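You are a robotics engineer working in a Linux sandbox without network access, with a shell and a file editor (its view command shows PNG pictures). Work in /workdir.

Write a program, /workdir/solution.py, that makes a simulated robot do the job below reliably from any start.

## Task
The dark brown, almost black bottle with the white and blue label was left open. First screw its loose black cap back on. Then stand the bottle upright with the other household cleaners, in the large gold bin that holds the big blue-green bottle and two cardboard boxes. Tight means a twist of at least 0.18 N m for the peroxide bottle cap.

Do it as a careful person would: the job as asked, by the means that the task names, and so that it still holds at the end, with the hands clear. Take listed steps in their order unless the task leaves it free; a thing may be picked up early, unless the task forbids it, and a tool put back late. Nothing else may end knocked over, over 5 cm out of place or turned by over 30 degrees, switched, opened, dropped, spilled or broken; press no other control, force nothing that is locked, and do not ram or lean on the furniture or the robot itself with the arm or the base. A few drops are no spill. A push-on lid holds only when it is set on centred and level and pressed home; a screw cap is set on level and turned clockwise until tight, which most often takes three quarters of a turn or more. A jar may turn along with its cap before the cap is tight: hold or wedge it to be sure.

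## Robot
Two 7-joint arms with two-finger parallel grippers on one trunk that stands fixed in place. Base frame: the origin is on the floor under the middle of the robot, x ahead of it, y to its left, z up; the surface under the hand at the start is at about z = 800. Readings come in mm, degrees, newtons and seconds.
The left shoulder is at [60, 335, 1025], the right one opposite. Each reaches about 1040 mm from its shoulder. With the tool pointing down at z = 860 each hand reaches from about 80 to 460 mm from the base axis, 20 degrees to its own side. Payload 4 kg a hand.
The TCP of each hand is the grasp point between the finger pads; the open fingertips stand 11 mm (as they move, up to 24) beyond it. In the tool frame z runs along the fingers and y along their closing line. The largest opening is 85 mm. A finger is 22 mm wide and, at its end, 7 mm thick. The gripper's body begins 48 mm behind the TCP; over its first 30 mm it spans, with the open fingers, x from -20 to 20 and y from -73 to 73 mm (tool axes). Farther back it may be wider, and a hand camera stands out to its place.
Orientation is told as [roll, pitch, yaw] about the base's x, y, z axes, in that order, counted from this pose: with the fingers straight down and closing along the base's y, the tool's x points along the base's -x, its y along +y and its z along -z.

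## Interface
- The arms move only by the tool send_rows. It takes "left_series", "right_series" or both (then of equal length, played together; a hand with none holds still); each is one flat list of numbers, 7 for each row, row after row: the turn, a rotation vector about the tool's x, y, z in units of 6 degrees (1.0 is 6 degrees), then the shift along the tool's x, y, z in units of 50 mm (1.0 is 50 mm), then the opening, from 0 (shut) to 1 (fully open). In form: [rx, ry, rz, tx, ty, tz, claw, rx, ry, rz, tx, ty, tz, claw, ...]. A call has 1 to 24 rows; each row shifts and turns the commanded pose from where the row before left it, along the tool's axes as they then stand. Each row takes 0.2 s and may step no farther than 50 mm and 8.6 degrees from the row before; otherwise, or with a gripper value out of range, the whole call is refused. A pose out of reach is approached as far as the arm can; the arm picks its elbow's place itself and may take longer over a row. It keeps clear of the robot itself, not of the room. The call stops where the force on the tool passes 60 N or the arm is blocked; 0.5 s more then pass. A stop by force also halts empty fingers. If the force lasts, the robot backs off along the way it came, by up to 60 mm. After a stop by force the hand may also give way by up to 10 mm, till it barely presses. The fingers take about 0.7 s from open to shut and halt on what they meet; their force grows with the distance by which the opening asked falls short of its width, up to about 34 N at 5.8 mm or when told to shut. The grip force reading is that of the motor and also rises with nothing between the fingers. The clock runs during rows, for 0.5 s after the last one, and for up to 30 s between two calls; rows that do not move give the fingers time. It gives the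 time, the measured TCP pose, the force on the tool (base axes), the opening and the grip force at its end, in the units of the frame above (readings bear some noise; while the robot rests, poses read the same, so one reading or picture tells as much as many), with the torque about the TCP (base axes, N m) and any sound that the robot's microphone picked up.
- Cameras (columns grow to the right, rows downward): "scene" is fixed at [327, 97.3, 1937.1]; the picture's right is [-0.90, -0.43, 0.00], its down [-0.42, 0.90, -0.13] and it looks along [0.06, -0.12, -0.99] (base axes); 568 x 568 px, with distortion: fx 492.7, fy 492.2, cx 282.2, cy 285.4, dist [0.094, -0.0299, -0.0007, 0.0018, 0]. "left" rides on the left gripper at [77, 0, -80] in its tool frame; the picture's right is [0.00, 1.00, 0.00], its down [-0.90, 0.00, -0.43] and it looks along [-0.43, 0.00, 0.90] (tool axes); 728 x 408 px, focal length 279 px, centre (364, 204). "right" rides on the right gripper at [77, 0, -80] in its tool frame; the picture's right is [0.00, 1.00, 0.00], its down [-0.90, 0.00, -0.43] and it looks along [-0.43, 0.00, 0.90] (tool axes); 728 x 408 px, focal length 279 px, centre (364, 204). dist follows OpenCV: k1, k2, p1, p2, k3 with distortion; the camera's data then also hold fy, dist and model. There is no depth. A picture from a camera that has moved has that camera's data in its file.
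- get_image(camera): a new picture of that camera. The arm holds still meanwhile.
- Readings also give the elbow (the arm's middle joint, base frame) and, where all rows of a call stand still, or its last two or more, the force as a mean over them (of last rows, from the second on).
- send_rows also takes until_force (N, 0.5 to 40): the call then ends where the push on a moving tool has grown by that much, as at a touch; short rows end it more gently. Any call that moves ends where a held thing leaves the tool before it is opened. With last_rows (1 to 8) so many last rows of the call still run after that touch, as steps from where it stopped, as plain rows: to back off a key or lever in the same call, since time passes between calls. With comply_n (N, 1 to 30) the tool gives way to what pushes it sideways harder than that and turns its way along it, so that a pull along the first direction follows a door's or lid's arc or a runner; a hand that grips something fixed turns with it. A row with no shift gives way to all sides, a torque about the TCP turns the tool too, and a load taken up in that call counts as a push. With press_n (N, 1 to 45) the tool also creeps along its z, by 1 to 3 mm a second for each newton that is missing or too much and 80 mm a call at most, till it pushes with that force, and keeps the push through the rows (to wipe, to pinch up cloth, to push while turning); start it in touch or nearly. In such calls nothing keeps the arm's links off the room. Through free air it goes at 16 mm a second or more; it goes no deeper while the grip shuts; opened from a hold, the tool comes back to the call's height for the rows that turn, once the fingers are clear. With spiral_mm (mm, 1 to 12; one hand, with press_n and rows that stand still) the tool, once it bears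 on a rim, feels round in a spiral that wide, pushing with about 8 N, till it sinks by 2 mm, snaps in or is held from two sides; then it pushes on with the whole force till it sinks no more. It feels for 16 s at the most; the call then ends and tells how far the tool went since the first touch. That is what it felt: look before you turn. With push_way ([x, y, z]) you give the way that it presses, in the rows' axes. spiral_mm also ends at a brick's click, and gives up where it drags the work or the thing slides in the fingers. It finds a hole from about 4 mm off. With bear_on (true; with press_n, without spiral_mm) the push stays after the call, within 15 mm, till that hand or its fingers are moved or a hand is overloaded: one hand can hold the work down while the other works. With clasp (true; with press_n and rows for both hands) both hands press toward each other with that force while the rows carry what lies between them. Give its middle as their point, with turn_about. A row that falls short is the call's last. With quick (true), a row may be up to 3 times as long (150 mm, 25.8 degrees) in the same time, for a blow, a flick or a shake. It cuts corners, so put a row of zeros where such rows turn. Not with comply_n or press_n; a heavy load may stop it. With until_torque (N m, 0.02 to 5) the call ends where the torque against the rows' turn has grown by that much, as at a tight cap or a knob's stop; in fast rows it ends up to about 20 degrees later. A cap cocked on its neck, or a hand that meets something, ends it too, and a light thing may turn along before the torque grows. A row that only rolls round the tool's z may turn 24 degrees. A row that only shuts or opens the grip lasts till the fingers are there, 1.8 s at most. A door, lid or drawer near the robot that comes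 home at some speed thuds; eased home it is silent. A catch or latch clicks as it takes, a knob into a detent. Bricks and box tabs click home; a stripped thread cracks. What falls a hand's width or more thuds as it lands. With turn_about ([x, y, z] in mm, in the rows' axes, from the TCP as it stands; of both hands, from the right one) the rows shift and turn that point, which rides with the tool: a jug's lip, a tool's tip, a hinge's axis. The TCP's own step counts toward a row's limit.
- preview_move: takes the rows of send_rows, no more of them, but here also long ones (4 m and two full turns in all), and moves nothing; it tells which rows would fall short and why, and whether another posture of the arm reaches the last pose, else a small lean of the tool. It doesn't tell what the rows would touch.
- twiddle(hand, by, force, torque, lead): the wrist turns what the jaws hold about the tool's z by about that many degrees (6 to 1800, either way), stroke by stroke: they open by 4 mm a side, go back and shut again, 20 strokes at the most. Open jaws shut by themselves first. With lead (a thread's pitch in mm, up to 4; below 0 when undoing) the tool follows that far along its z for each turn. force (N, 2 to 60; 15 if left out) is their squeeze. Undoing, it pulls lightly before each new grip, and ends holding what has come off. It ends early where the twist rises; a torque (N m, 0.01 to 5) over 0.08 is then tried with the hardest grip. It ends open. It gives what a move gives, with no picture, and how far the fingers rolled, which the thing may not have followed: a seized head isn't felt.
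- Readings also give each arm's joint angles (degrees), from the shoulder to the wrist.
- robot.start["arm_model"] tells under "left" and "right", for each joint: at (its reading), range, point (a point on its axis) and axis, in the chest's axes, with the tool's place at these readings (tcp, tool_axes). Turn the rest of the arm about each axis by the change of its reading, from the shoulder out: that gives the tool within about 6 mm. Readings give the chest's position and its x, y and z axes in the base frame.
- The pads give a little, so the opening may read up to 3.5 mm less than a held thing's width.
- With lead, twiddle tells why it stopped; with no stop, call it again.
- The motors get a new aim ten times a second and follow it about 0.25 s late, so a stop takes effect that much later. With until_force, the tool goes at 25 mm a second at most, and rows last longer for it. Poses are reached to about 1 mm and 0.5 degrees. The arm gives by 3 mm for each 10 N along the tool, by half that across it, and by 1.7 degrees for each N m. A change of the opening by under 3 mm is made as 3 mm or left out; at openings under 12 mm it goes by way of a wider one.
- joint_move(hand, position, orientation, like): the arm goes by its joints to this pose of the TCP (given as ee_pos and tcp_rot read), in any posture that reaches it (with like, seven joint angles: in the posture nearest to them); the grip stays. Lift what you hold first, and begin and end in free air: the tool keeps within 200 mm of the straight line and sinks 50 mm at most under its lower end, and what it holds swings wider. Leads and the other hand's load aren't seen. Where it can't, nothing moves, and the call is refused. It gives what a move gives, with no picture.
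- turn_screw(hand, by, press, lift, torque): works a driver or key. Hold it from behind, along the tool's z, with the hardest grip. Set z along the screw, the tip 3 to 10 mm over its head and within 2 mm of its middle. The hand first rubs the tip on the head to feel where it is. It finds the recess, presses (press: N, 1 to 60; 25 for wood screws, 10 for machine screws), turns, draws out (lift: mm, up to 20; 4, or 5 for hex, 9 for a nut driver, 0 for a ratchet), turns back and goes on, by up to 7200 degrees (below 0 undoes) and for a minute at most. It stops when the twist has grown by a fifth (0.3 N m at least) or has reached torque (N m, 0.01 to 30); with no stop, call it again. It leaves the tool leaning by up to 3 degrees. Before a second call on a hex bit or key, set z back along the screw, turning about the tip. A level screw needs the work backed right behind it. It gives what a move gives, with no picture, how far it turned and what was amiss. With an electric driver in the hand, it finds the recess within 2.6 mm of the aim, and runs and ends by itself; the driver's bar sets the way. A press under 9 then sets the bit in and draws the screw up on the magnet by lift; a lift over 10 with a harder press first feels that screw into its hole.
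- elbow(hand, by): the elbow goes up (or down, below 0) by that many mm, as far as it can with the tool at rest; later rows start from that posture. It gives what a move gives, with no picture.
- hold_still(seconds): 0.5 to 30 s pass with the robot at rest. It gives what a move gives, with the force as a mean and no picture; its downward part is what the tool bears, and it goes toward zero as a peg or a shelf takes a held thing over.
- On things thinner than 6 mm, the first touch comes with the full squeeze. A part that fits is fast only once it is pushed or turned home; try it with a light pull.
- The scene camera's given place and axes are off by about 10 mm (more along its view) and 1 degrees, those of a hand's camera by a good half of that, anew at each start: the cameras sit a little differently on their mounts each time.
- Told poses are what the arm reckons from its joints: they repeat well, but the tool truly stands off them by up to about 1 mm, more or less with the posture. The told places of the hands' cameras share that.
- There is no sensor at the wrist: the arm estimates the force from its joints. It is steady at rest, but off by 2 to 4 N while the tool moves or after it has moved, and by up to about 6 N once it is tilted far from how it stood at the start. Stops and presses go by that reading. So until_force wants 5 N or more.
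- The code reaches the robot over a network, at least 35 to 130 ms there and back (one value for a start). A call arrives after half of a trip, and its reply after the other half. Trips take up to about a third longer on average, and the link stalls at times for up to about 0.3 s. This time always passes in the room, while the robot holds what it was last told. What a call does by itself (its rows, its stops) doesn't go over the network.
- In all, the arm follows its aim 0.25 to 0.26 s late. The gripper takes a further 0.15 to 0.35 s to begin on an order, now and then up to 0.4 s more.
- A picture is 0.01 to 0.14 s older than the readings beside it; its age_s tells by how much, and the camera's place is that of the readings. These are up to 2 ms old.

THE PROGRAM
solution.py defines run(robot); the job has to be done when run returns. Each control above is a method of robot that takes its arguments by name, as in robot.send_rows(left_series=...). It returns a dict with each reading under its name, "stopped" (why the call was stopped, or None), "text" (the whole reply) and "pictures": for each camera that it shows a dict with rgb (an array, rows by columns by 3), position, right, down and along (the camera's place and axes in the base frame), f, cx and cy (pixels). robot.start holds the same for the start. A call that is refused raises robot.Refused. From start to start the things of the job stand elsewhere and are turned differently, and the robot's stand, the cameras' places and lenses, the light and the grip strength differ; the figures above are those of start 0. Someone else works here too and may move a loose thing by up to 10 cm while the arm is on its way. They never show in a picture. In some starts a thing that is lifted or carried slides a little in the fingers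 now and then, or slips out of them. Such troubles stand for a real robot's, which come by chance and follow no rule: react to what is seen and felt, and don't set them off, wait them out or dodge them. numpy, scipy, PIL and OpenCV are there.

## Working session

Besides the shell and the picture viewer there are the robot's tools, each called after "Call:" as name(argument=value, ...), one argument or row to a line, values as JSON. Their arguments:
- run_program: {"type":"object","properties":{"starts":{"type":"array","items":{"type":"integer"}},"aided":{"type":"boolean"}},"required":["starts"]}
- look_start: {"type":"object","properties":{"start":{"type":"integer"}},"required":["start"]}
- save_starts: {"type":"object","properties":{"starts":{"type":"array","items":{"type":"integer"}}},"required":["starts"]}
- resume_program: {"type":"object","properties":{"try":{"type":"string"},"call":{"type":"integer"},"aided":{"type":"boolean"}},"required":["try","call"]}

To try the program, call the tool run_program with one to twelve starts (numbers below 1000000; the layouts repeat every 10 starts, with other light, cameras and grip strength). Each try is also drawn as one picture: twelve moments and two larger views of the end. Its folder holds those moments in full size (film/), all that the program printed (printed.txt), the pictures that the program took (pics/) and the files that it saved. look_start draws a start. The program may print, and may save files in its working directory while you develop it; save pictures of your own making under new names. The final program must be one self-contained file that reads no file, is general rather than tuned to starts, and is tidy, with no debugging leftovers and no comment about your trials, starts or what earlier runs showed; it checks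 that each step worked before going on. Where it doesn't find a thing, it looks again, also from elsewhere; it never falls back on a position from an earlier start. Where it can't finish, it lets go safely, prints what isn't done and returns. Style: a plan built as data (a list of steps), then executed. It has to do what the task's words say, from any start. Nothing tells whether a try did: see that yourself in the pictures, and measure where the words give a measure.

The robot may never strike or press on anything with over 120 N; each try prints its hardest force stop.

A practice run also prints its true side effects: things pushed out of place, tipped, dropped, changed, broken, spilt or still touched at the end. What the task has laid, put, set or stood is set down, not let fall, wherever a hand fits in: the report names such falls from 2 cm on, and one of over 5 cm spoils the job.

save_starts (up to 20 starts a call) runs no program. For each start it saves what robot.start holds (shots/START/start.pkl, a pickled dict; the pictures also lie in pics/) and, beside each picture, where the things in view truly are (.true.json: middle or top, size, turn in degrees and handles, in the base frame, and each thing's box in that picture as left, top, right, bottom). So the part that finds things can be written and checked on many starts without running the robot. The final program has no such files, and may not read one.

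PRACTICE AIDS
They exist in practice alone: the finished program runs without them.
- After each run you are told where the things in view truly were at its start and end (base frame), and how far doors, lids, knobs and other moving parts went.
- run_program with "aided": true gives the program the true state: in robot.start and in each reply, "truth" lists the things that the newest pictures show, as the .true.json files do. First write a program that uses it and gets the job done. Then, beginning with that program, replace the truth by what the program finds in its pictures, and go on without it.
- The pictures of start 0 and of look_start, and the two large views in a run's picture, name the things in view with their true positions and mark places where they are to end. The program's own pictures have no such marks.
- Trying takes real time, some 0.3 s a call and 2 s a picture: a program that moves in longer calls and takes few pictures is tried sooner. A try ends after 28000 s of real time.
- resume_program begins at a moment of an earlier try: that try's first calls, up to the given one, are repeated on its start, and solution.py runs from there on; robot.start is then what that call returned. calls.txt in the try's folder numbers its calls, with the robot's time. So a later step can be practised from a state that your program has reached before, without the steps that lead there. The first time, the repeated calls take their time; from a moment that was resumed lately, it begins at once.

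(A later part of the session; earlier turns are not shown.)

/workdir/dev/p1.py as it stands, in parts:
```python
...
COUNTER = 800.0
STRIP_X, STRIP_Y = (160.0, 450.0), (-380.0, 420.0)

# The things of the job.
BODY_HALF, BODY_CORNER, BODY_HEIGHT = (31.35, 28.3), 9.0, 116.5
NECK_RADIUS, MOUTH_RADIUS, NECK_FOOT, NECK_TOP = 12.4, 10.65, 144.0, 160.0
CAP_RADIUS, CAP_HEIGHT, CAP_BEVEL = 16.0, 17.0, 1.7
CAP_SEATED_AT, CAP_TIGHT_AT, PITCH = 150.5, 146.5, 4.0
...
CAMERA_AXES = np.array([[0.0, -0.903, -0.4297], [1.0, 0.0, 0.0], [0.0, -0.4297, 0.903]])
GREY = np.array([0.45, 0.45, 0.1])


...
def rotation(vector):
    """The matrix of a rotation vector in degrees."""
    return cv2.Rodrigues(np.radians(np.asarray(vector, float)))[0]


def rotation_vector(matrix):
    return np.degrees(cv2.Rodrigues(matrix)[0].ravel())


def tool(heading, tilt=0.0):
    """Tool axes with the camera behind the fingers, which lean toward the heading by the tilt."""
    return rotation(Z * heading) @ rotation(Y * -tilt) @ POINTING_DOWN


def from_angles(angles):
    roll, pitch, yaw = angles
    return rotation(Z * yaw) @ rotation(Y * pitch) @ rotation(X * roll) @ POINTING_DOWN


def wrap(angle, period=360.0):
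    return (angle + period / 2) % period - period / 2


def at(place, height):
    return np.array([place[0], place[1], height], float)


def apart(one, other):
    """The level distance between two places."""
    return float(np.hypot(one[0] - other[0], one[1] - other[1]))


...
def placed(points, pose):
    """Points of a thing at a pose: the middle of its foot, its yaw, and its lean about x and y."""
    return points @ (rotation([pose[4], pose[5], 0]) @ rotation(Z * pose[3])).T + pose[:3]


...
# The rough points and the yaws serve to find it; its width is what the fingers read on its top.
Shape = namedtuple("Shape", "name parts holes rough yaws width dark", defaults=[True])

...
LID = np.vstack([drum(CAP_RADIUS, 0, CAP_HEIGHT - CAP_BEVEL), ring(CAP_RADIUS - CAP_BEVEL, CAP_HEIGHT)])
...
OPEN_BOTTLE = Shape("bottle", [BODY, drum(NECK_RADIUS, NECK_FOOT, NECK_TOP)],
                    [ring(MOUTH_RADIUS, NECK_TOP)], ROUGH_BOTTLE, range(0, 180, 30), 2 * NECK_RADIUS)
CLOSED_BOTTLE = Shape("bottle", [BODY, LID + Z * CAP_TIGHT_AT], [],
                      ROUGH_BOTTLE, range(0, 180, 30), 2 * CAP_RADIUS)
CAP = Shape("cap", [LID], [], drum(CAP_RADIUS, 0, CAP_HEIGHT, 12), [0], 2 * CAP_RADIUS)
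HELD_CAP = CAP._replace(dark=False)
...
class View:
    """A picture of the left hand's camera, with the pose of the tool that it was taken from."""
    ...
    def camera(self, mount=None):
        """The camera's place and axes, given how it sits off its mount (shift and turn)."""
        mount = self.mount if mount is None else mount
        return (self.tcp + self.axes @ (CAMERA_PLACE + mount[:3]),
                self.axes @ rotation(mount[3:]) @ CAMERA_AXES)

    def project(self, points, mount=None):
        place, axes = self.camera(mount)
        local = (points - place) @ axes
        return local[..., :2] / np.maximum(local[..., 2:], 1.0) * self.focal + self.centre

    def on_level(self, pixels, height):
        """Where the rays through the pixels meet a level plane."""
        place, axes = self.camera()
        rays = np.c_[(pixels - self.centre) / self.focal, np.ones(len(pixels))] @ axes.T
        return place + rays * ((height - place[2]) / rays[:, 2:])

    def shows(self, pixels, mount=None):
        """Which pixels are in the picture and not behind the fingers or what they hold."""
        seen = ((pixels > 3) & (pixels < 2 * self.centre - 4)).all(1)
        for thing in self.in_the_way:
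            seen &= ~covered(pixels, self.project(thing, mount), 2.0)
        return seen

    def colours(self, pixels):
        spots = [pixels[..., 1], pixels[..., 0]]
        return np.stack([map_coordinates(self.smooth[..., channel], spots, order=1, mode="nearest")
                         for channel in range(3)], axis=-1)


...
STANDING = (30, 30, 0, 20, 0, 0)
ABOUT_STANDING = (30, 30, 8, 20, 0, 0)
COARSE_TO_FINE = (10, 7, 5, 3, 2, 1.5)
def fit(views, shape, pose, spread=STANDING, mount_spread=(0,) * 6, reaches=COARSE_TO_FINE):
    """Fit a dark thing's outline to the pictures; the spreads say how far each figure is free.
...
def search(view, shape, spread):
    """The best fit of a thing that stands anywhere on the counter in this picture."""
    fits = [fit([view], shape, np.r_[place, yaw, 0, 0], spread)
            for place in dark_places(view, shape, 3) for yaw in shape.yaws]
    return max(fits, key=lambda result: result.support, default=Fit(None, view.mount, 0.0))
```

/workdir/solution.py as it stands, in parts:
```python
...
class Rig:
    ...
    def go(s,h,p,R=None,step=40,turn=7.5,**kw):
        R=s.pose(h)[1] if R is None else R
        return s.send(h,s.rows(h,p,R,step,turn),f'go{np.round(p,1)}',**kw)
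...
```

View /workdir/dev/a.png

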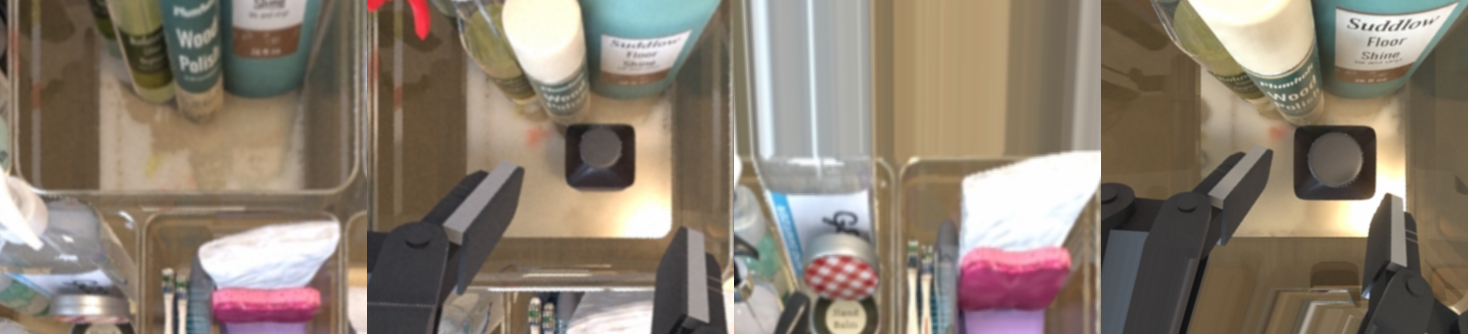

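```bash
cd /workdir/dev; python3 - <<'E'
s=open('p1.py').read()
s=s.replace('''STRIP_X, STRIP_Y = (160.0, 450.0), (-380.0, 420.0)
''','''STRIP_X, STRIP_Y = (160.0, 445.0), (-380.0, 420.0)
BIN_FLOOR, BIN_WIDTH, BIN_DEPTH = COUNTER + 3, 246.0, 279.0
''')
s+='''

def blue_green_bottle(view):
    """The place of the big blue-green bottle that marks the cleaners' bin, or None."""
    hues = cv2.cvtColor(view.smooth.astype(np.uint8), cv2.COLOR_RGB2HSV)
    mask = cv2.morphologyEx(cv2.inRange(hues, (68, 45, 50), (98, 255, 255)), cv2.MORPH_OPEN, np.ones((5, 5)))
    count, _, stats, centres = cv2.connectedComponentsWithStats(mask)
    if count < 2:
        return None
    largest = 1 + stats[1:, cv2.CC_STAT_AREA].argmax()
    place = view.on_level(centres[[largest]], BIN_FLOOR + 170)[0]
    area = stats[largest, cv2.CC_STAT_AREA] * (np.linalg.norm(place - view.camera()[0]) / view.focal) ** 2
    return place if area > 1500 else None


def on_bin_floor(view, xs, ys):
    """The log brightness on a grid at the height of the bin's floor; NaN where it is not seen."""
    grid = np.stack(np.meshgrid(xs, ys, BIN_FLOOR, indexing="ij"), axis=-1).reshape(-1, 3)
    pixels = view.project(grid)
    light = np.where(view.shows(pixels), np.log(view.colours(pixels) @ GREY + 10), np.nan)
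    return light.reshape(len(xs), len(ys))


def bin_front(view, marker):
    """The middle of the front edge of the pale bin floor on which the marker stands, or None."""
    xs = marker[0] + np.arange(-BIN_DEPTH - 10, 40, 2.0)
    ys = marker[1] + np.arange(-BIN_WIDTH, BIN_WIDTH, 2.0)
    light = on_bin_floor(view, xs, ys)
    width, depth = int(BIN_WIDTH / 2), 50
    along_x, along_y = (np.nan_to_num(np.clip(np.roll(light, -2, axis) - np.roll(light, 2, axis), -0.4, 0.4))
                        for axis in (0, 1))
    front = cv2.blur(along_x, (width, 1), anchor=(0, 0))[:, :-width]
    sides = cv2.blur(along_y, (1, depth), anchor=(0, 0))
    right, left = sides[:, :-width], -sides[:, width:]
    score = (front + left + right + np.minimum(front, np.minimum(left, right)))[2:-depth, 10:-10] / 4
    row, column = np.unravel_index(score.argmax(), score.shape)
    if score.max() < 0.1:
        return None
    return np.array([xs[row + 2], ys[column + 10] + BIN_WIDTH / 2, BIN_FLOOR])


def bare_floor(view, place, radius):
    """Whether the bin's floor is seen to be bare round a place."""
    steps = np.arange(-radius, radius + 1, 2.0)
    light = on_bin_floor(view, place[0] + steps, place[1] + steps)
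    inside = np.hypot(*np.meshgrid(steps, steps)) < radius
    smooth = np.hypot(*np.gradient(light, 2.0)) < 0.035
    return np.mean(smooth[inside]) > 0.95
'''
open('p1.py','w').write(s)
E
cat > p2.py <<'E'


# ---------------------------------------------------------------- moving

class Failed(Exception):
    """A step did not come out as it should."""


class Link:
    """The robot, with its newest readings."""

    def __init__(self, robot):
        self.robot, self.reply = robot, robot.start

    def call(self, control, **arguments):
        try:
            self.reply = getattr(self.robot, control)(**arguments)
        except self.robot.Refused as refusal:
            raise Failed(f"{control} was refused: {refusal}") from refusal
        return self.reply


class Arm:
    """One arm, moved in straight, checked lines.

    The heading is not wrapped, so that a turn never winds the wrist the wrong way round.
    """

    def __init__(self, link, side):
        self.link, self.side = link, side
        self.opening = FULL_OPENING
        self.load = None
        self.take_bearings(0.0)

    def reading(self, name):
        return self.link.reply[f"{self.side}_{name}"]

    @property
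    def place(self):
        return np.array(self.reading("ee_pos"), float)

    @property
    def width(self):
        return self.reading("gripper_width")

    def take_bearings(self, about):
        """Take the measured pose as the aim, with the heading that lies about the given one."""
        self.aim, self.axes = self.place, from_angles(self.reading("tcp_rot"))
        self.heading = about + wrap(np.degrees(np.arctan2(-self.axes[0, 1], self.axes[1, 1])) - about)
        fingers = rotation(-Z * self.heading) @ self.axes @ Z
        self.tilt = np.degrees(np.arctan2(fingers[0], -fingers[2]))

    def command(self, control, **arguments):
        """Run a control that moves this arm; the result is why it was stopped, if it was."""
        wrist = self.reading("joint angles")[6]
        stopped = self.link.call(control, **arguments)["stopped"]
        self.take_bearings(self.heading + wrist - self.reading("joint angles")[6])
        return stopped or ""

    def send(self, rows, **options):
        """Send rows of a turn and a shift in the tool's axes, with the present opening."""
        for first in range(0, len(rows), 24):
            series = [float(value) for turn, shift in rows[first:first + 24]
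                      for value in (*turn / 6, *shift / 50, self.opening / FULL_OPENING)]
            stopped = self.command("send_rows", **{f"{self.side}_series": series}, **options)
            if stopped:
                return stopped
        return ""

    def move(self, place, heading=None, tilt=None, step=30.0, feel=None):
        """Go straight to a pose. With feel (N), a touch ends the move, and the result tells of it."""
        place = np.asarray(place, float)
        start = np.array([self.heading, self.tilt])
        end = np.array([self.heading if heading is None else heading, self.tilt if tilt is None else tilt])
        shift, askew = place - self.aim, rotation_vector(tool(*start).T @ self.axes)
        turn = np.linalg.norm(end - start) + np.linalg.norm(askew)
        count = int(max(np.linalg.norm(shift) / step, turn / 8)) + 1
        rows, axes = [], self.axes
        for share in np.arange(1, count + 1) / count:
            following = tool(*start + share * (end - start)) @ rotation(askew * (1 - share))
            rows.append((rotation_vector(axes.T @ following), axes.T @ shift / count))
            axes = following
        stopped = self.send(rows, **({"until_force": feel} if feel else {}))
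        self.check_load()
        if feel and "as much as was asked" in stopped:
            return True
        if stopped:
            raise Failed(f"the {self.side} hand was stopped: {stopped}")
        off = rotation_vector(self.axes.T @ axes)
        if np.linalg.norm(self.place - place) > 6 or np.linalg.norm(off) > 3:
            raise Failed(f"the {self.side} hand fell short of {place.round()}")
        self.aim, self.axes = (self.aim + place) / 2, self.axes @ rotation(off / 2)
        self.heading, self.tilt = end
        return False

    def approach(self, place, **pose):
        """Go slowly to a pose near things, where nothing should be touched."""
        if self.move(place, step=10, feel=10, **pose):
            raise Failed(f"the {self.side} hand met something on its way")

    def settle(self, place):
        """Work off what is left of the way to a place."""
        for _ in range(3):
            if apart(self.place, place) > 0.35:
                self.move(place)

    def rise(self, height):
        if self.place[2] < height - 3:
            self.move(at(self.aim, height), step=20)

    def swing(self, place, heading, tilt, posture):
        """Go to a pose by the joints, in the posture nearest to the given one."""
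        stopped = self.link.call("joint_move", hand=self.side, position=list(place),
                                 orientation=[0.0, -tilt, heading], like=list(posture))["stopped"]
        self.take_bearings(heading)
        if stopped or np.linalg.norm(self.place - place) > 10:
            raise Failed(f"the {self.side} arm did not get to {place}: {stopped}")

    def open(self, opening):
        self.opening, self.load = opening, None
        self.send([STILL])
        if abs(self.width - opening) > 5:
            raise Failed(f"the {self.side} fingers did not open")

    def grip(self, *widths):
        """Shut the fingers on a thing that has one of these widths."""
        self.opening = 0.0
        self.send([STILL])
        if not any(-3.5 < self.width - width < 2.5 for width in widths):
            raise Failed(f"the {self.side} fingers shut at {self.width:.0f} mm, not on the thing")
        self.load = self.width

    def check_load(self):
        if self.load and self.width < self.load - 4:
            self.load = None
            raise Failed(f"the thing slipped out of the {self.side} fingers")


def way_clearance(start, end, thing):
    """The least level distance of a thing from a straight way."""
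    way = (end - start)[:2]
    share = np.clip((thing - start)[:2] @ way / max(way @ way, 1e-9), 0, 1)
    return apart(start[:2] + share * way, thing)


def way_round(start, goal, thing, clearance):
    """The corners of a short way over the counter that keeps its distance from a thing."""
    leaving = min(clearance, apart(start, thing) - 1)
    corners = [start] + [np.array([x, y]) for x in range(210, 400, 20) for y in range(-240, 320, 20)]
    for corner in sorted(corners, key=lambda c: round(apart(start, c) + apart(c, goal), 3)):
        if (way_clearance(start[:2], corner[:2], thing[:2]) >= leaving
                and way_clearance(corner[:2], goal[:2], thing[:2]) >= clearance):
            return [goal] if corner is start else [corner, goal]
    raise Failed("there is no way round the cap")


def hand_clearance(place, heading, bottle):
    """How far a hand that reaches down to the counter here stays from the bottle and the bins."""
    corners = (at(place, 0) + HAND_FOOTPRINT @ tool(heading).T)[:, :2]
    from_bottle = -cv2.pointPolygonTest(corners.astype(np.float32), (float(bottle[0]), float(bottle[1])), True)
    return min(from_bottle - BODY_REACH, STRIP_X[1] - corners[:, 0].max())


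def nearest_face(bottle, heading):
    """Of the headings square to the bottle's faces, the one nearest to the given."""
    return heading + wrap(bottle[3] - heading, 90)


# ---------------------------------------------------------------- the job

class Job:
    """What is known of the things so far, and the steps that the plan is made of."""

    def __init__(self, robot):
        self.link = Link(robot)
        self.left, self.right = Arm(self.link, "left"), Arm(self.link, "right")
        self.mount = np.zeros(6)
        self.bottle = self.cap = self.spot = self.carried = None
        self.reached = set()

    @property
    def bottle_shape(self):
        return CLOSED_BOTTLE if "cap on" in self.reached else OPEN_BOTTLE

    @property
    def spread(self):
        return STANDING if "camera known" in self.reached else ABOUT_STANDING

    # Looking

    def look(self):
        return View(self.link.call("get_image", camera="left"), self.mount)

    def find(self, shape):
        """Look over the counter from one place after another till the thing is seen."""
        for place, heading, tilt in LOOKOUTS:
            self.left.move(place, heading, tilt)
            found = search(self.look(), shape, self.spread)
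            if found.support >= shape.enough:
                return found.pose
        raise Failed(f"the {shape.name} is not to be seen")

    def follow(self, view, shape, pose):
        """Where a thing stands in this picture: most likely where it was, else anywhere."""
        found = fit([view], shape, pose, self.spread)
        if found.support < shape.enough + 0.15:
            found = max(found, search(view, shape, self.spread), key=lambda result: result.support)
        if found.support < shape.enough:
            raise Failed(f"the {shape.name} is no longer where it was")
        return found.pose

    def hover(self, shape, pose, height, heading, tilt=0.0):
        """Bring the hand over a thing, after it if it has moved, and tell where the thing is."""
        for _ in range(4):
            self.left.move(at(pose, height), heading, tilt)
            before, pose = pose, self.follow(self.look(), shape, pose)
            if apart(before, pose) < 12:
                return pose
        raise Failed(f"the {shape.name} does not stay in its place")

    def confirm(self, shape, pose):
        """Look once more from close by; the thing must not have moved."""
        now = self.follow(self.look(), shape, pose)
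        if apart(now, pose) > 8:
            raise Failed(f"the {shape.name} has moved")
        return now

    def held_cap(self, view):
        """Where the cap's foot is in the fingers, as a pose; it then counts as in the view's way."""
        found = fit([view], HELD_CAP, np.r_[view.tcp - Z * (CAP_GRIP - 3), 0, 0, 0], (5, 5, 6, 0, 0, 0),
                    reaches=(14,) + COARSE_TO_FINE)
        view.in_the_way.append(placed(LID, found.pose))
        return found

    # Steps

    def park_right(self):
        self.right.swing(*PARKING)

    def find_bottle(self):
        self.bottle = self.find(self.bottle_shape)

    def calibrate(self):
        """Learn how the camera sits on its mount, from pictures of the bottle taken all round."""
        views, poses = [], [self.bottle]
        for offset, heading in CALIBRATION_VIEWS:
            self.left.move(at(self.bottle, COUNTER) + offset, heading, 0)
            views.append(self.look())
            poses.append(self.follow(views[-1], OPEN_BOTTLE, poses[-1]))
            if apart(poses[-1], self.bottle) > 35:
                raise Failed("the bottle has moved")
        terms = np.vstack([np.c_[X, Y, -view.axes] for view in views])
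        seen = np.concatenate([pose[:3] - Z * COUNTER for pose in poses[1:]])
        x, y, *shift = np.linalg.lstsq(terms, seen, rcond=None)[0]
        for view in views:
            view.mount = np.r_[shift, 0, 0, 0]
        found = max((fit(views, OPEN_BOTTLE, [x, y, COUNTER, poses[-1][3] + turn, 0, 0], STANDING, MOUNT_SPREAD)
                     for turn in (0, 90)), key=lambda result: result.support)
        if found.support < OPEN_BOTTLE.enough:
            raise Failed("the pictures of the bottle do not agree")
        self.bottle, self.mount = found.pose, found.mount

    def find_cap(self):
        self.cap = self.find(CAP)

    def can_be_held(self):
        x, y = self.bottle[:2]
        return (abs(x - WORK_X) < 12 and min(WORK_YS) - 12 < y < max(WORK_YS) + 12
                and abs(nearest_face(self.bottle, HOLD_HEADING) - HOLD_HEADING) < 12)

    def cap_heading(self):
        """The heading with which the hand reaches the cap best, and the room that it then has."""
        heading = max(range(0, 181, 10),
                      key=lambda h: min(hand_clearance(self.cap, h, self.bottle), 30) - abs(h - 90) / 50)
        return heading, hand_clearance(self.cap, heading, self.bottle)

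    def lower_load(self, height):
        """Set the left hand's load down, which it should meet at about this height, and let go."""
        left = self.left
        if not left.move(at(left.aim, height - 15), step=4, feel=6) or left.place[2] > height + 15:
            raise Failed("the thing did not come to stand where it should")
        left.open(CLEAR_OPENING)
        self.carried = None

    def bring_bottle(self):
        """Take the bottle by its neck to where the right hand can hold it, with a face to that hand."""
        left = self.left
        cap = np.full(2, 1e4) if "cap on" in self.reached else self.cap
        if self.can_be_held() and apart(self.bottle, cap) > CAP_ROOM - 10:
            return
        goal = max((np.array([WORK_X, y]) for y in WORK_YS), key=lambda place: min(apart(place, cap), CAP_ROOM))
        left.open(CLEAR_OPENING)
        self.bottle = self.hover(self.bottle_shape, self.bottle, HOVER, 90)
        left.move(at(self.bottle, COUNTER + NECK_TOP + 38), step=20)
        self.bottle = self.confirm(self.bottle_shape, self.bottle)
        height = COUNTER + NECK_GRIP
        left.approach(at(self.bottle, height))
        self.carried = "bottle"
        left.grip(self.bottle_shape.width)
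        left.move(at(self.bottle, height + LOW_LIFT), step=10)
        heading = left.heading + HOLD_HEADING - nearest_face(self.bottle, HOLD_HEADING)
        for corner in way_round(self.bottle, goal, cap, BODY_REACH + CAP_RADIUS + 12):
            left.move(at(corner, height + LOW_LIFT), heading if corner is goal else None, step=15)
        self.lower_load(height)
        left.rise(HOVER)
        yaw = self.bottle[3] + heading - 90
        self.bottle = self.follow(self.look(), self.bottle_shape, np.r_[goal, COUNTER, yaw, 0, 0])
        if not self.can_be_held():
            raise Failed("the bottle does not stand where it was put")

    def take_cap(self):
        left = self.left
        left.open(CLEAR_OPENING)
        self.cap = self.hover(CAP, self.cap, HOVER, self.cap_heading()[0])
        heading, room = self.cap_heading()
        if room < 5:
            raise Failed("there is no room for the hand at the cap")
        left.move(at(self.cap, HOVER), heading)
        left.move(at(self.cap, COUNTER + 180), step=20)
        left.approach(at(self.cap, COUNTER + 70))
        self.cap = self.confirm(CAP, self.cap)
        left.approach(at(self.cap, COUNTER + CAP_GRIP))
        self.carried = "cap"
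        left.grip(CAP.width)
        left.move(at(self.cap, COUNTER + CAP_GRIP + 25), step=10)
        left.rise(HOVER)

    def bottle_below(self):
        """A picture from over the bottle, with the cap in the fingers, if it is there, masked."""
        view = self.look()
        if self.left.load:
            self.held_cap(view)
        return view

    def hold_bottle(self):
        """Take the bottle's body in the right hand, from the side."""
        left, right = self.left, self.right
        left.move(at(self.bottle, HOVER), SEAT_HEADING, 0)
        for back, up in ((130, 100), (90, 0), (20, 0)):
            self.bottle = self.follow(self.bottle_below(), self.bottle_shape, self.bottle)
            if not self.can_be_held():
                raise Failed("the bottle is not where the right hand can hold it")
            heading = nearest_face(self.bottle, HOLD_HEADING)
            place = at(self.bottle, COUNTER + HOLD_HEIGHT + up) - rotation(Z * heading) @ X * back
            if back > 50:
                right.move(place, heading, HOLD_TILT, step=25)
            else:
                right.approach(place, heading=heading)
        right.grip(2 * BODY_HALF[0], 2 * BODY_HALF[1])
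        self.bottle[3] += heading - nearest_face(self.bottle, heading)

    def seat_cap(self):
        """Set the cap level on the neck, and feel for the neck if the cap lands on its rim."""
        left = self.left
        for _ in range(3):
            views = []
            for heading in (SEAT_HEADING + 80, SEAT_HEADING):
                left.move(at(self.bottle, HOVER), heading, 0)
                views.append(self.look())
                cap = self.held_cap(views[-1])
            bottle = fit(views, OPEN_BOTTLE, self.bottle, (5, 5, 0, 4, 0, 0), reaches=COARSE_TO_FINE[1:])
            if cap.support < 0.6 or bottle.support < 0.35:
                raise Failed("the cap and the neck are not seen well enough")
            self.bottle = bottle.pose
            hanging = cap.pose[:3] - views[-1].tcp
            on_rim = at(self.bottle, COUNTER + NECK_TOP) - hanging
            left.move(on_rim + Z * 8, step=15)
            left.settle(on_rim + Z * 8)
            if not left.move(on_rim - Z * 20, step=3, feel=6):
                raise Failed("the cap did not meet the neck")
            if left.place[2] > on_rim[2] - 5:
                left.send([STILL] * 3, press_n=10, spiral_mm=4)
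                left.check_load()
            if left.place[2] < on_rim[2] - 5 and apart(left.place, on_rim) < 5:
                left.open(CLEAR_OPENING)
                self.carried = None
                return
            left.rise(HOVER)
        raise Failed("the cap does not go onto the neck")

    def screw_cap(self):
        """Turn the cap till the wrist feels the twist, and see that it has gone down its thread."""
        left = self.left
        left.open(CLEAR_OPENING)
        left.approach(at(self.bottle, COUNTER + CAP_SEATED_AT + 22))
        left.grip(CAP.width)
        left.load = None
        for _ in range(2):
            stopped = left.command("twiddle", hand="left", by=720, force=20, torque=TWIST, lead=PITCH)
            if stopped:
                break
        left.open(CLEAR_OPENING)
        left.rise(HOVER)
        if "rose to the torque" not in stopped:
            raise Failed(f"the cap did not get tight: {stopped}")
        views = []
        for heading in (SEAT_HEADING, SEAT_HEADING + 70):
            left.move(at(self.bottle, HOVER - 25), heading, 0)
            views.append(self.look())

    def release_bottle(self):
        """Draw the right hand back the way it came, and out of the way."""
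        right = self.right
        if right.place[2] < COUNTER + HOLD_HEIGHT + 90:
            back = rotation(Z * right.heading) @ -X
            right.open(FULL_OPENING)
            right.move(at(right.aim, max(right.aim[2], COUNTER + HOLD_HEIGHT + 5)) + back * 70, step=15)
            right.move(right.aim + back * 50 + Z * 120)
        right.move(*PARKING[:3])

    def find_spot(self):
        """Find the cleaners' bin, and a bare place on its floor before the blue-green bottle."""
        left = self.left
        left.open(FULL_OPENING)
        left.rise(CARRY)
        for y in BIN_LOOKOUT_YS:
            left.move([BIN_LOOKOUT_X, y, CARRY], CARRY_HEADING, CARRY_TILT)
            marker = blue_green_bottle(self.look())
            if marker is None:
                continue
            for aside in (60, 20, 100, -40):
                left.move([marker[0] - 175, marker[1] + aside, CARRY - 30], CARRY_HEADING, CARRY_TILT + 3)
                view = self.look()
                front = bin_front(view, marker)
                if front is None:
                    continue
                best = front + [SPOT_DEPTH, (marker[1] - front[1]) / 2, 0]
                for shift in (0, 10, -10, 20, -20, 30, -30):
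                    spot = best + Y * shift
                    if abs(spot[1] - front[1]) < BIN_WIDTH / 2 - 60 and bare_floor(view, spot, BODY_REACH + 8):
                        self.spot = spot
                        return
        raise Failed("no free place is seen in the cleaners' bin")

    def take_bottle(self):
        """Take the closed bottle by its cap, with the hand leaning as it must to reach into the bin."""
        left = self.left
        left.open(CLEAR_OPENING)
        left.move(at(self.bottle, max(left.aim[2], HOVER)), CARRY_HEADING, 0)
        self.bottle = self.hover(CLOSED_BOTTLE, self.bottle, HOVER, CARRY_HEADING)
        heading = CARRY_HEADING + np.clip(nearest_face(self.bottle, 90) - 90, -30, 30)
        fingers = tool(heading, CARRY_TILT) @ Z
        height = COUNTER + CLOSED_GRIP
        left.move(at(self.bottle, height) - fingers * 60, heading, CARRY_TILT, step=20)
        self.bottle = self.confirm(CLOSED_BOTTLE, self.bottle)
        left.approach(at(self.bottle, height) - at(fingers, 0) * 5)
        self.carried = "bottle"
        left.grip(CLOSED_BOTTLE.width)
        self.look()
        left.move(left.aim + Z * LOW_LIFT, step=10)
        self.look()

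    def carry_bottle(self):
        left = self.left
        left.rise(CARRY)
        self.look()
        left.move([STRIP_X[1], self.spot[1], CARRY], CARRY_HEADING)
        self.look()
        left.move(at(self.spot - X * 30, CARRY))
        self.look()
        left.move(at(self.spot - X * 3, CARRY - 60), step=20)
        left.move(at(self.spot - X * 3, BIN_FLOOR + CLOSED_GRIP + 30), step=20)
        self.look()

    def stand_bottle(self):
        left = self.left
        self.lower_load(BIN_FLOOR + CLOSED_GRIP)
        left.move(left.aim - left.axes @ Z * 40 + Z * 20, step=15)

    def check_bottle(self):
        """See from above that the bottle stands upright on the bin's floor."""
        self.left.open(FULL_OPENING)
        for offset in ([-45, 0, 290], [-45, 25, 330], [-70, 0, 260]):
            self.left.move(self.spot + offset, CARRY_HEADING, CARRY_TILT)
            view = self.look()
            found = max((fit([view], CLOSED_BOTTLE, np.r_[self.spot, yaw, 0, 0]) for yaw in CLOSED_BOTTLE.yaws),
                        key=lambda result: result.support)
            if found.support >= CLOSED_BOTTLE.enough and apart(found.pose, self.spot) < 25:
                return
        raise Failed("the bottle is not seen standing in the bin")

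    def withdraw(self):
        self.left.rise(CARRY - 30)
        self.left.move([STRIP_X[1], self.left.aim[1], CARRY], CARRY_HEADING, CARRY_TILT)

    def free_hands(self):
        """Set down what the left hand carries, let go of the bottle, and lift both hands clear."""
        left, right = self.left, self.right
        if left.load and self.carried == "cap":
            left.rise(HOVER)
            self.release_bottle()
            place = min((np.array([300.0, y]) for y in range(-120, 300, 20)),
                        key=lambda p: apart(p, left.aim) + 1e3 * (apart(p, self.bottle) < CAP_ROOM + 20))
            left.move(at(place, HOVER), 90 if place[1] < self.bottle[1] else 0)
            left.move(at(place, COUNTER + CAP_GRIP + 30), step=20)
            self.lower_load(COUNTER + CAP_GRIP - 5)
        elif left.load and self.carried == "bottle":
            if left.place[0] > STRIP_X[1] - BODY_REACH:
                left.rise(CARRY)
                left.move(at(self.bottle, CARRY))
            left.move(at(left.aim, COUNTER + NECK_GRIP - 25), step=4, feel=6)
        left.open(CLEAR_OPENING)
        self.carried = None
        left.rise(HOVER if left.place[0] < STRIP_X[1] else CARRY)
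        self.release_bottle()


# A step is left out once its "unless" has been reached; when it works, it reaches its "result".
Step = namedtuple("Step", "name action unless result", defaults=[None, None])

PLAN = [
    Step("clear the view", Job.park_right, "view clear", "view clear"),
    Step("find the bottle", Job.find_bottle, "bottle in bin"),
    Step("calibrate the camera", Job.calibrate, "camera known", "camera known"),
    Step("find the cap", Job.find_cap, "cap on"),
    Step("bring the bottle to the right hand", Job.bring_bottle, "cap tight"),
    Step("take the cap", Job.take_cap, "cap on"),
    Step("hold the bottle", Job.hold_bottle, "cap tight"),
    Step("set the cap on", Job.seat_cap, "cap on", "cap on"),
    Step("screw the cap tight", Job.screw_cap, "cap tight", "cap tight"),
    Step("let go of the bottle", Job.release_bottle),
    Step("find a place in the bin", Job.find_spot, "place known", "place known"),
    Step("take the closed bottle", Job.take_bottle, "bottle in bin"),
    Step("carry it to the bin", Job.carry_bottle, "bottle in bin"),
    Step("stand it in the bin", Job.stand_bottle, "bottle in bin", "bottle in bin"),
    Step("see that it stands", Job.check_bottle, "bottle stands", "bottle stands"),
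    Step("take the hand away", Job.withdraw),
]
GOALS = {"cap tight": "the cap is not screwed tight", "bottle stands": "the bottle is not standing in the bin"}


def execute(plan, job):
    """Go through the steps; the result is the step that failed, if one did."""
    for step in plan:
        if step.unless in job.reached:
            continue
        try:
            step.action(job)
        except Failed as failure:
            print(f"Could not {step.name}: {failure}.")
            return step
        if step.result:
            job.reached.add(step.result)
    return None


def run(robot):
    job, failures = Job(robot), Counter()
    while failed := execute(PLAN, job):
        failures[failed.name] += 1
        stuck = execute([Step("free the hands", Job.free_hands)], job)
        if stuck or failures[failed.name] >= TRIES:
            break
    missing = [text for goal, text in GOALS.items() if goal not in job.reached]
    print("Not done: " + "; ".join(missing) + "." if missing else "Done: the closed bottle stands in the bin.")
E
python3 - <<'E'
s=open('/workdir/dev/p1.py').read()
s=s.replace('''GREY = np.array([0.45, 0.45, 0.1])
''','''MOUNT_SPREAD = (5, 5, 5, 0.7, 0.7, 0.7)
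GREY = np.array([0.45, 0.45, 0.1])

# The hand: its openings, and its outline seen along the fingers (tool frame).
FULL_OPENING, CLEAR_OPENING = 85.0, 52.0
HAND_FOOTPRINT = np.array([[-55, -28, 0], [-22, -70, 0], [22, -70, 0], [100, -35, 0],
                           [100, 35, 0], [22, 70, 0], [-22, 70, 0], [-55, 28, 0]], float)
STILL = (np.zeros(3), np.zeros(3))

# Heights of the grasp point over the foot of what is gripped, and heights for moving about.
NECK_GRIP, CAP_GRIP, CLOSED_GRIP, HOLD_HEIGHT = 169.0, 26.0, 164.0, 58.0
LOW_LIFT, HOVER, CARRY = 18.0, COUNTER + 238, COUNTER + 395

# The bottle is held near the robot, where the right arm has room to come in from the side.
WORK_X, WORK_YS, CAP_ROOM = 260.0, (110.0, 140.0, 170.0, 200.0, 80.0, 50.0), 135.0
HOLD_HEADING, HOLD_TILT, SEAT_HEADING = 110.0, 60.0, 80.0
PARKING = ((330.0, -430.0, 1100.0), HOLD_HEADING, 30.0, (0, 20, 10, 95, -20, 95, -60))
CARRY_HEADING, CARRY_TILT, SPOT_DEPTH = 160.0, -35.0, 72.0

# Where the camera looks from: place, heading and tilt; for the calibration, offset and heading.
LOOKOUTS = [((330, 20, 1130), 0, 0), ((300, -20, 1100), 90, 0), ((270, 20, 1130), 180, 0),
            ((330, 220, 1130), 0, -8), ((330, -160, 1130), 0, -8), ((290, 150, 1100), 90, 0)]
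CALIBRATION_VIEWS = [((0, 50, 290), 0), ((0, 0, 230), 0), ((-30, 0, 240), 180), ((0, 0, 215), 90)]
BIN_LOOKOUT_X, BIN_LOOKOUT_YS = 690.0, (90.0, 260.0, -60.0)

TWIST = 0.4  # N m, about twice what counts as tight
TRIES = 4
''')
s=s.replace("CAP_RADIUS, CAP_HEIGHT, CAP_BEVEL =","BODY_REACH = 39.0\nCAP_RADIUS, CAP_HEIGHT, CAP_BEVEL =")
s=s.replace("rough yaws width dark","rough yaws width enough dark").replace("2 * NECK_RADIUS)","2 * NECK_RADIUS, 0.55)").replace("range(0, 180, 30), 2 * CAP_RADIUS)","range(0, 180, 30), 2 * CAP_RADIUS, 0.55)").replace("[0], 2 * CAP_RADIUS)","[0], 2 * CAP_RADIUS, 0.8)")
open('/workdir/dev/p1.py','w').write(s)
E
cat > dbg.py <<'E'


import pickle as _pk, sys as _sys, time as _time
_run=run
def run(robot):
    log=open('log.txt','w'); shots=[]
    def L(*a): print(*a,file=log,flush=True)
    def where():
        f=_sys._getframe(); out=[]
        while f:
            if isinstance(f.f_locals.get('self'),Job) : out.append(f.f_code.co_name); job=f.f_locals['self']
            f=f.f_back
        return (out[-1],job) if out else ('',None)
    class P:
        start=robot.start; Refused=robot.Refused; n=0
        def __getattr__(s,name):
            def f(**kw):
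                rep=getattr(robot,name)(**kw); P.n+=1; w,job=where()
                h='right' if 'right_series' in kw or kw.get('hand')=='right' else 'left'
                ex={k:v for k,v in kw.items() if 'series' not in k and k not in('hand','camera','like')}
                if name=='get_image':
                    shots.append(dict(cam=kw['camera'],tag=w,call=P.n,mount=job.mount.copy(),pic=rep['pictures'][kw['camera']],truth=rep.get('truth'),**{k:v for k,v in rep.items() if k.startswith(('left_','right_'))}))
                    L(P.n,w,'SHOT',len(shots)-1,[(x['name'][9:],x['centre'],x['yaw'],x['tilt']) for x in rep.get('truth') or [] if 'perox' in x['name']])
                else: L(P.n,w,name,h,ex or '',rep[h+'_ee_pos'],rep[h+'_tcp_rot'],'w',rep[h+'_gripper_width'],'F',rep[h+'_force'],'j7',rep[h+'_joint angles'][6],rep['stopped'] or '')
                for ln in rep['text'].split('\n'):
                    if any(k in ln for k in ('rolled','sound','heard','microphone','first touch')): L('     TEXT',ln)
                if name=='twiddle': L('     Mz',rep['left_moment'],rep['right_moment'])
                return rep
            return f
    g=globals(); depth=[0]
    def spy(n):
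        fn=g[n]
        def f(*a,**k):
            depth[0]+=1; r=fn(*a,**k); depth[0]-=1
            if not depth[0]:
                if isinstance(r,Fit): L('    ',n,a[1].name,None if r.pose is None else r.pose.round(1).tolist(),round(r.support,2),r.mount.round(2).tolist() if len(a)>4 else '')
                else: L('    ',n,np.round(r,1) if r is not None else None)
            return r
        g[n]=f
    for n in ('fit','search','blue_green_bottle','bin_front','bare_floor'): spy(n)
    g['print']=lambda *a,_p=print,**k: (_p(*a,**k),_p('>>>',*a,file=log,flush=True) if not k else 0)
    try: _run(P())
    finally: _pk.dump(shots,open('shots.pkl','wb'))
E
cat > mk.sh <<'E'
cd /workdir/dev; cat p1.py p2.py > sol.py
if [ "$1" = clean ]; then cp sol.py ../solution.py; else cat sol.py dbg.py > ../solution.py; fi
python3 -c "import sol"
E
sh mk.sh
```

```text
(no output)
```

Call:
run_program(
  starts=[2],
  aided=true,
)

```text
start 2: the program crashed; ended at 12 s after 3 calls; force stops 0; side effects: none; picture: runs/008_start2/film.png
truly, at the start (base frame, mm): peroxide bottle middle [389.0, 53.0, 880.0], turned 130.0 degrees; household cleaner bin top [855.0, 58.0, 803.0], turned -90.0 degrees; small sanitizer bottle pump middle [485.0, 164.0, 959.0], slid to -0.0 (shut 0.0, open 13.0); pine hand soap bottle pump middle [494.0, 248.0, 973.0], slid to -0.0 (shut 0.0, open 13.0); pumpkin hand wash bottle pump middle [566.0, 243.0, 977.0], slid to -0.0 (shut 0.0, open 13.0); large sanitizer bottle pump middle [642.0, 165.0, 1054.0], slid to -0.0 (shut 0.0, open 13.0); sanitizer spray bottle trigger middle [508.0, 208.0, 916.0], turned to -0.0 degrees (shut 0.0, open 20.0); cleaning rag middle [470.0, -174.0, 836.0], its own corners [[500.0,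 -101.0, 806.0], [496.0, -104.0, 805.0], [492.0, -104.0, 804.0], [482.0, -101.0, 804.0]], 11% lying open; cleaning rag middle [483.0, -177.0, 836.0], its own corners [[514.0, -109.0, 805.0], [511.0, -111.0, 804.0], [507.0, -111.0, 804.0], [501.0, -108.0, 807.0]], 13% lying open; cleaning rag middle [495.0, -171.0, 835.0], its own corners [[529.0, -106.0, 805.0], [526.0, -109.0, 804.0], [522.0, -109.0, 804.0], [516.0, -106.0, 806.0]], 15% lying open; cleaning rag middle [509.0, -174.0, 834.0], its own corners [[544.0, -101.0, 805.0], [541.0, -104.0, 804.0], [537.0, -104.0, 804.0], [531.0, -101.0, 807.0]], 16% lying open; foaming soap bottle pump middle [638.0, 252.0, 956.0], slid to -0.0 (shut 0.0, open 13.0); small sanitizer bottle middle [489.0, 158.0, 869.0], turned -90.0 degrees; cleaning rag middle [523.0, -176.0, 834.0], its own corners [[559.0, -114.0, 805.0], [556.0, -116.0, 804.0], [552.0, -117.0, 804.0], [546.0, -113.0, 806.0]], 17% lying open; sanitizer spray bottle middle [521.0, 200.0, 875.0], turned -90.0 degrees; cleaning rag middle [537.0, -171.0, 834.0], its own corners [[575.0, -100.0, 805.0], [571.0, -103.0, 804.0], [567.0, -102.0, 804.0], [560.0, -99.0, 806.0]], 17% lying open
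truly, at the end (base frame, mm): peroxide bottle middle [389.0, 53.0, 880.0], turned 130.0 degrees; small sanitizer bottle pump middle [485.0, 164.0, 959.0], slid to -0.0 (shut 0.0, open 13.0); pine hand soap bottle pump middle [494.0, 248.0, 973.0], slid to -0.0 (shut 0.0, open 13.0); cleaning rag middle [484.0, -429.0, 805.0], its own corners [[420.0, -362.0, 801.0], [419.0, -366.0, 803.0], [416.0, -367.0, 805.0], [425.0, -361.0, 808.0]], 27% lying open; small sanitizer bottle middle [489.0, 158.0, 869.0], turned -90.0 degrees; peroxide bottle cap middle [330.0, -120.0, 808.0], turned -90.0 degrees; large sanitizer bottle pump middle [642.0, 165.0, 1054.0], slid to -0.0 (shut 0.0, open 13.0); dish wand handle middle [572.0, 53.0, 870.0], turned 0.0 degrees; toothbrush middle [557.0, 74.0, 866.0], turned 0.0 degrees; pumpkin hand wash bottle pump middle [566.0, 243.0, 977.0], slid to -0.0 (shut 0.0, open 13.0); toothbrush middle [563.0, 88.0, 867.0], turned 0.0 degrees; scrubbing glove middle [548.0, -18.0, 845.0]; scrub sponge middle [485.0, -590.0, 811.0]; scrubbing glove middle [546.0, -10.0, 829.0]; sanitizer spray bottle middle [521.0, 200.0, 875.0], turned -90.0 degrees; scrubber basket middle [572.0, 12.0, 859.0], turned -90.0 degrees
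truly, parts that move: small sanitizer bottle pump slides from 0 (shut) to 13 (open) mm: -0 at the start, -0 to -0 on the way, -0 at the end; pine hand soap bottle pump slides from 0 (shut) to 13 (open) mm: -0 at the start, -0 to -0 on the way, -0 at the end; pumpkin hand wash bottle pump slides from 0 (shut) to 13 (open) mm: -0 at the start, -0 to -0 on the way, -0 at the end; large sanitizer bottle pump slides from 0 (shut) to 13 (open) mm: -0 at the start, -0 to -0 on the way, -0 at the end; sanitizer spray bottle trigger turns from 0 (shut) to 20 (open) degrees: -0 at the start, -0 to -0 on the way, -0 at the end; foaming soap bottle pump slides from 0 (shut) to 13 (open) mm: -0 at the start, -0 to -0 on the way, -0 at the end
Traceback (most recent call last):
  File "solution.py", line 943, in run
    try: _run(P())
         ~~~~^^^^^
  File "solution.py", line 895, in run
    while failed := execute(PLAN, job):
                    ~~~~~~~^^^^^^^^^^^
  File "solution.py", line 884, in execute
    step.action(job)
    ~~~~~~~~~~~^^^^^
  File "solution.py", line 587, in find_bottle
    self.bottle = self.find(self.bottle_shape)
                  ~~~~~~~~~^^^^^^^^^^^^^^^^^^^
  File "solution.py", line 544, in find
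    found = search(self.look(), shape, self.spread)
                   ~~~~~~~~~^^
  File "solution.py", line 538, in look
    return View(self.link.call("get_image", camera="left"), self.mount)
  File "solution.py", line 150, in __init__
    self.tcp = np.array(reply["left_ee_pos"], float)
                        ~~~~~^^^^^^^^^^^^^^^
KeyError: 'left_ee_pos'
```

```bash
cd /workdir/dev; python3 - <<'E'
s=open('p2.py').read()
s=s.replace("self.reply = getattr(self.robot, control)(**arguments)","self.reply = {**self.reply, **getattr(self.robot, control)(**arguments)}")
s=s.replace('''        return View(self.link.call("get_image"''','''        self.link.call("hold_still", seconds=0.5)
        return View(self.link.call("get_image"''')
open('p2.py','w').write(s)
s=open('dbg.py').read()
s=s.replace("for k,v in rep.items() if k.startswith","for k,v in job.link.reply.items() if k.startswith").replace("else: L(P.n","elif name!='hold_still': L(P.n")
open('dbg.py','w').write(s)
E
sh mk.sh; wc -l p1.py p2.py
```

```text
  346 p1.py
  556 p2.py
  902 total
```

Call:
run_program(
  starts=[2],
  aided=true,
)

```text
start 2: the program crashed; ended at 201 s after 104 calls; force stops 0; side effects: none; picture: runs/009_start2/film.png
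truly, at the start (base frame, mm): peroxide bottle middle [389.0, 53.0, 880.0], turned 130.0 degrees; household cleaner bin top [855.0, 58.0, 803.0], turned -90.0 degrees; small sanitizer bottle pump middle [485.0, 164.0, 959.0], slid to -0.0 (shut 0.0, open 13.0); pine hand soap bottle pump middle [494.0, 248.0, 973.0], slid to -0.0 (shut 0.0, open 13.0); pumpkin hand wash bottle pump middle [566.0, 243.0, 977.0], slid to -0.0 (shut 0.0, open 13.0); large sanitizer bottle pump middle [642.0, 165.0, 1054.0], slid to -0.0 (shut 0.0, open 13.0); sanitizer spray bottle trigger middle [508.0, 208.0, 916.0], turned to -0.0 degrees (shut 0.0, open 20.0); cleaning rag middle [470.0, -174.0, 836.0], its own corners [[500.0, -101.0, 806.0], [496.0, -104.0, 805.0], [492.0, -104.0, 804.0], [482.0, -101.0, 804.0]], 11% lying open; cleaning rag middle [483.0, -177.0, 836.0], its own corners [[514.0, -109.0, 805.0], [511.0, -111.0, 804.0], [507.0, -111.0, 804.0], [501.0, -108.0, 807.0]], 13% lying open; cleaning rag middle [495.0, -171.0, 835.0], its own corners [[529.0, -106.0, 805.0], [526.0, -109.0, 804.0], [522.0, -109.0, 804.0], [516.0, -106.0, 806.0]], 15% lying open; cleaning rag middle [509.0, -174.0, 834.0], its own corners [[544.0, -101.0, 805.0], [541.0, -104.0, 804.0], [537.0, -104.0, 804.0], [531.0, -101.0, 807.0]], 16% lying open; foaming soap bottle pump middle [638.0, 252.0, 956.0], slid to -0.0 (shut 0.0, open 13.0); small sanitizer bottle middle [489.0, 158.0, 869.0], turned -90.0 degrees; cleaning rag middle [523.0, -176.0, 834.0], its own corners [[559.0, -114.0, 805.0], [556.0, -116.0, 804.0], [552.0, -117.0, 804.0], [546.0, -113.0, 806.0]], 17% lying open; sanitizer spray bottle middle [521.0, 200.0, 875.0], turned -90.0 degrees; cleaning rag middle [537.0, -171.0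, 834.0], its own corners [[575.0, -100.0, 805.0], [571.0, -103.0, 804.0], [567.0, -102.0, 804.0], [560.0, -99.0, 806.0]], 17% lying open
truly, at the end (base frame, mm): peroxide bottle middle [261.0, 111.0, 880.0], turned 111.0 degrees; household cleaner bin top [855.0, 58.0, 803.0], turned -90.0 degrees; large sanitizer bottle pump middle [642.0, 165.0, 1054.0], slid to -0.0 (shut 0.0, open 13.0); floor cleaner cap middle [907.0, -13.0, 1041.0], turned -87.0 degrees; furniture polish can cap middle [876.0, 59.0, 991.0], turned -70.0 degrees; degreaser spray bottle trigger middle [883.0, 137.0, 1023.0], turned to -0.0 degrees (shut 0.0, open 20.0); dashboard spray button middle [761.0, 253.0, 1021.0], slid to -0.0 (shut 0.0, open 5.0); descaler spray bottle trigger middle [929.0, 165.0, 1011.0], turned to -0.0 degrees (shut 0.0, open 20.0); wrapped white sponge pack middle [655.0, -17.0, 890.0]; large sanitizer bottle middle [649.0, 171.0, 917.0], turned -90.0 degrees; furniture polish can middle [876.0, 59.0, 894.0], turned -70.0 degrees; foaming soap bottle pump middle [638.0, 252.0, 956.0], slid to -0.0 (shut 0.0, open 13.0); car wax bottle cap middle [817.0, 266.0, 961.0], turned -60.0 degrees; floor cleaner bottle middle [907.0, -13.0, 924.0], turned -87.0 degrees; degreaser spray bottle middle [900.0, 123.0, 934.0], turned -70.0 degrees; red checked tin middle [607.0, 159.0, 895.0], turned -91.0 degrees
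truly, parts that move: small sanitizer bottle pump slides from 0 (shut) to 13 (open) mm: -0 at the start, -0 to -0 on the way, -0 at the end; pine hand soap bottle pump slides from 0 (shut) to 13 (open) mm: -0 at the start, -0 to -0 on the way, -0 at the end; pumpkin hand wash bottle pump slides from 0 (shut) to 13 (open) mm: -0 at the start, -0 to -0 on the way, -0 at the end; large sanitizer bottle pump slides from 0 (shut) to 13 (open) mm: -0 at the start, -0 to -0 on the way, -0 at the end; sanitizer spray bottle trigger turns from 0 (shut) to 20 (open) degrees: -0 at the start, -0 to -0 on the way, -0 at the end; foaming soap bottle pump slides from 0 (shut) to 13 (open) mm: -0 at the start, -0 to -0 on the way, -0 at the end; dashboard spray button slides from 0 (shut) to 5 (open) mm: -0 at the start, -0 to -0 on the way, -0 at the end; degreaser spray bottle trigger turns from 0 (shut) to 20 (open) degrees: -0 at the start, -0 to -0 on the way, -0 at the end
Traceback (most recent call last):
numpy._core._exceptions._UFuncOutputCastingError: Cannot cast ufunc 'multiply' output from dtype('float64') to dtype('bool') with casting rule 'same_kind'

During handling of the above exception, another exception occurred:

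Traceback (most recent call last):
  File "solution.py", line 944, in run
    try: _run(P())
         ~~~~^^^^^
  File "solution.py", line 896, in run
    while failed := execute(PLAN, job):
                    ~~~~~~~^^^^^^^^^^^
  File "solution.py", line 885, in execute
    step.action(job)
    ~~~~~~~~~~~^^^^^
  File "solution.py", line 777, in find_spot
    if abs(spot[1] - front[1]) < BIN_WIDTH / 2 - 60 and bare_floor(view, spot, BODY_REACH + 8):
                                                        ~~~~~~~~~~^^^^^^^^^^^^^^^^^^^^^^^^^^^^
  File "solution.py", line 939, in f
    else: L('    ',n,np.round(r,1) if r is not None else None)
                     ~~~~~~~~^^^^^
numpy._core._exceptions._UFuncOutputCastingError: Cannot cast ufunc 'multiply' output from dtype('float64') to dtype('bool') with casting rule 'same_kind'
```

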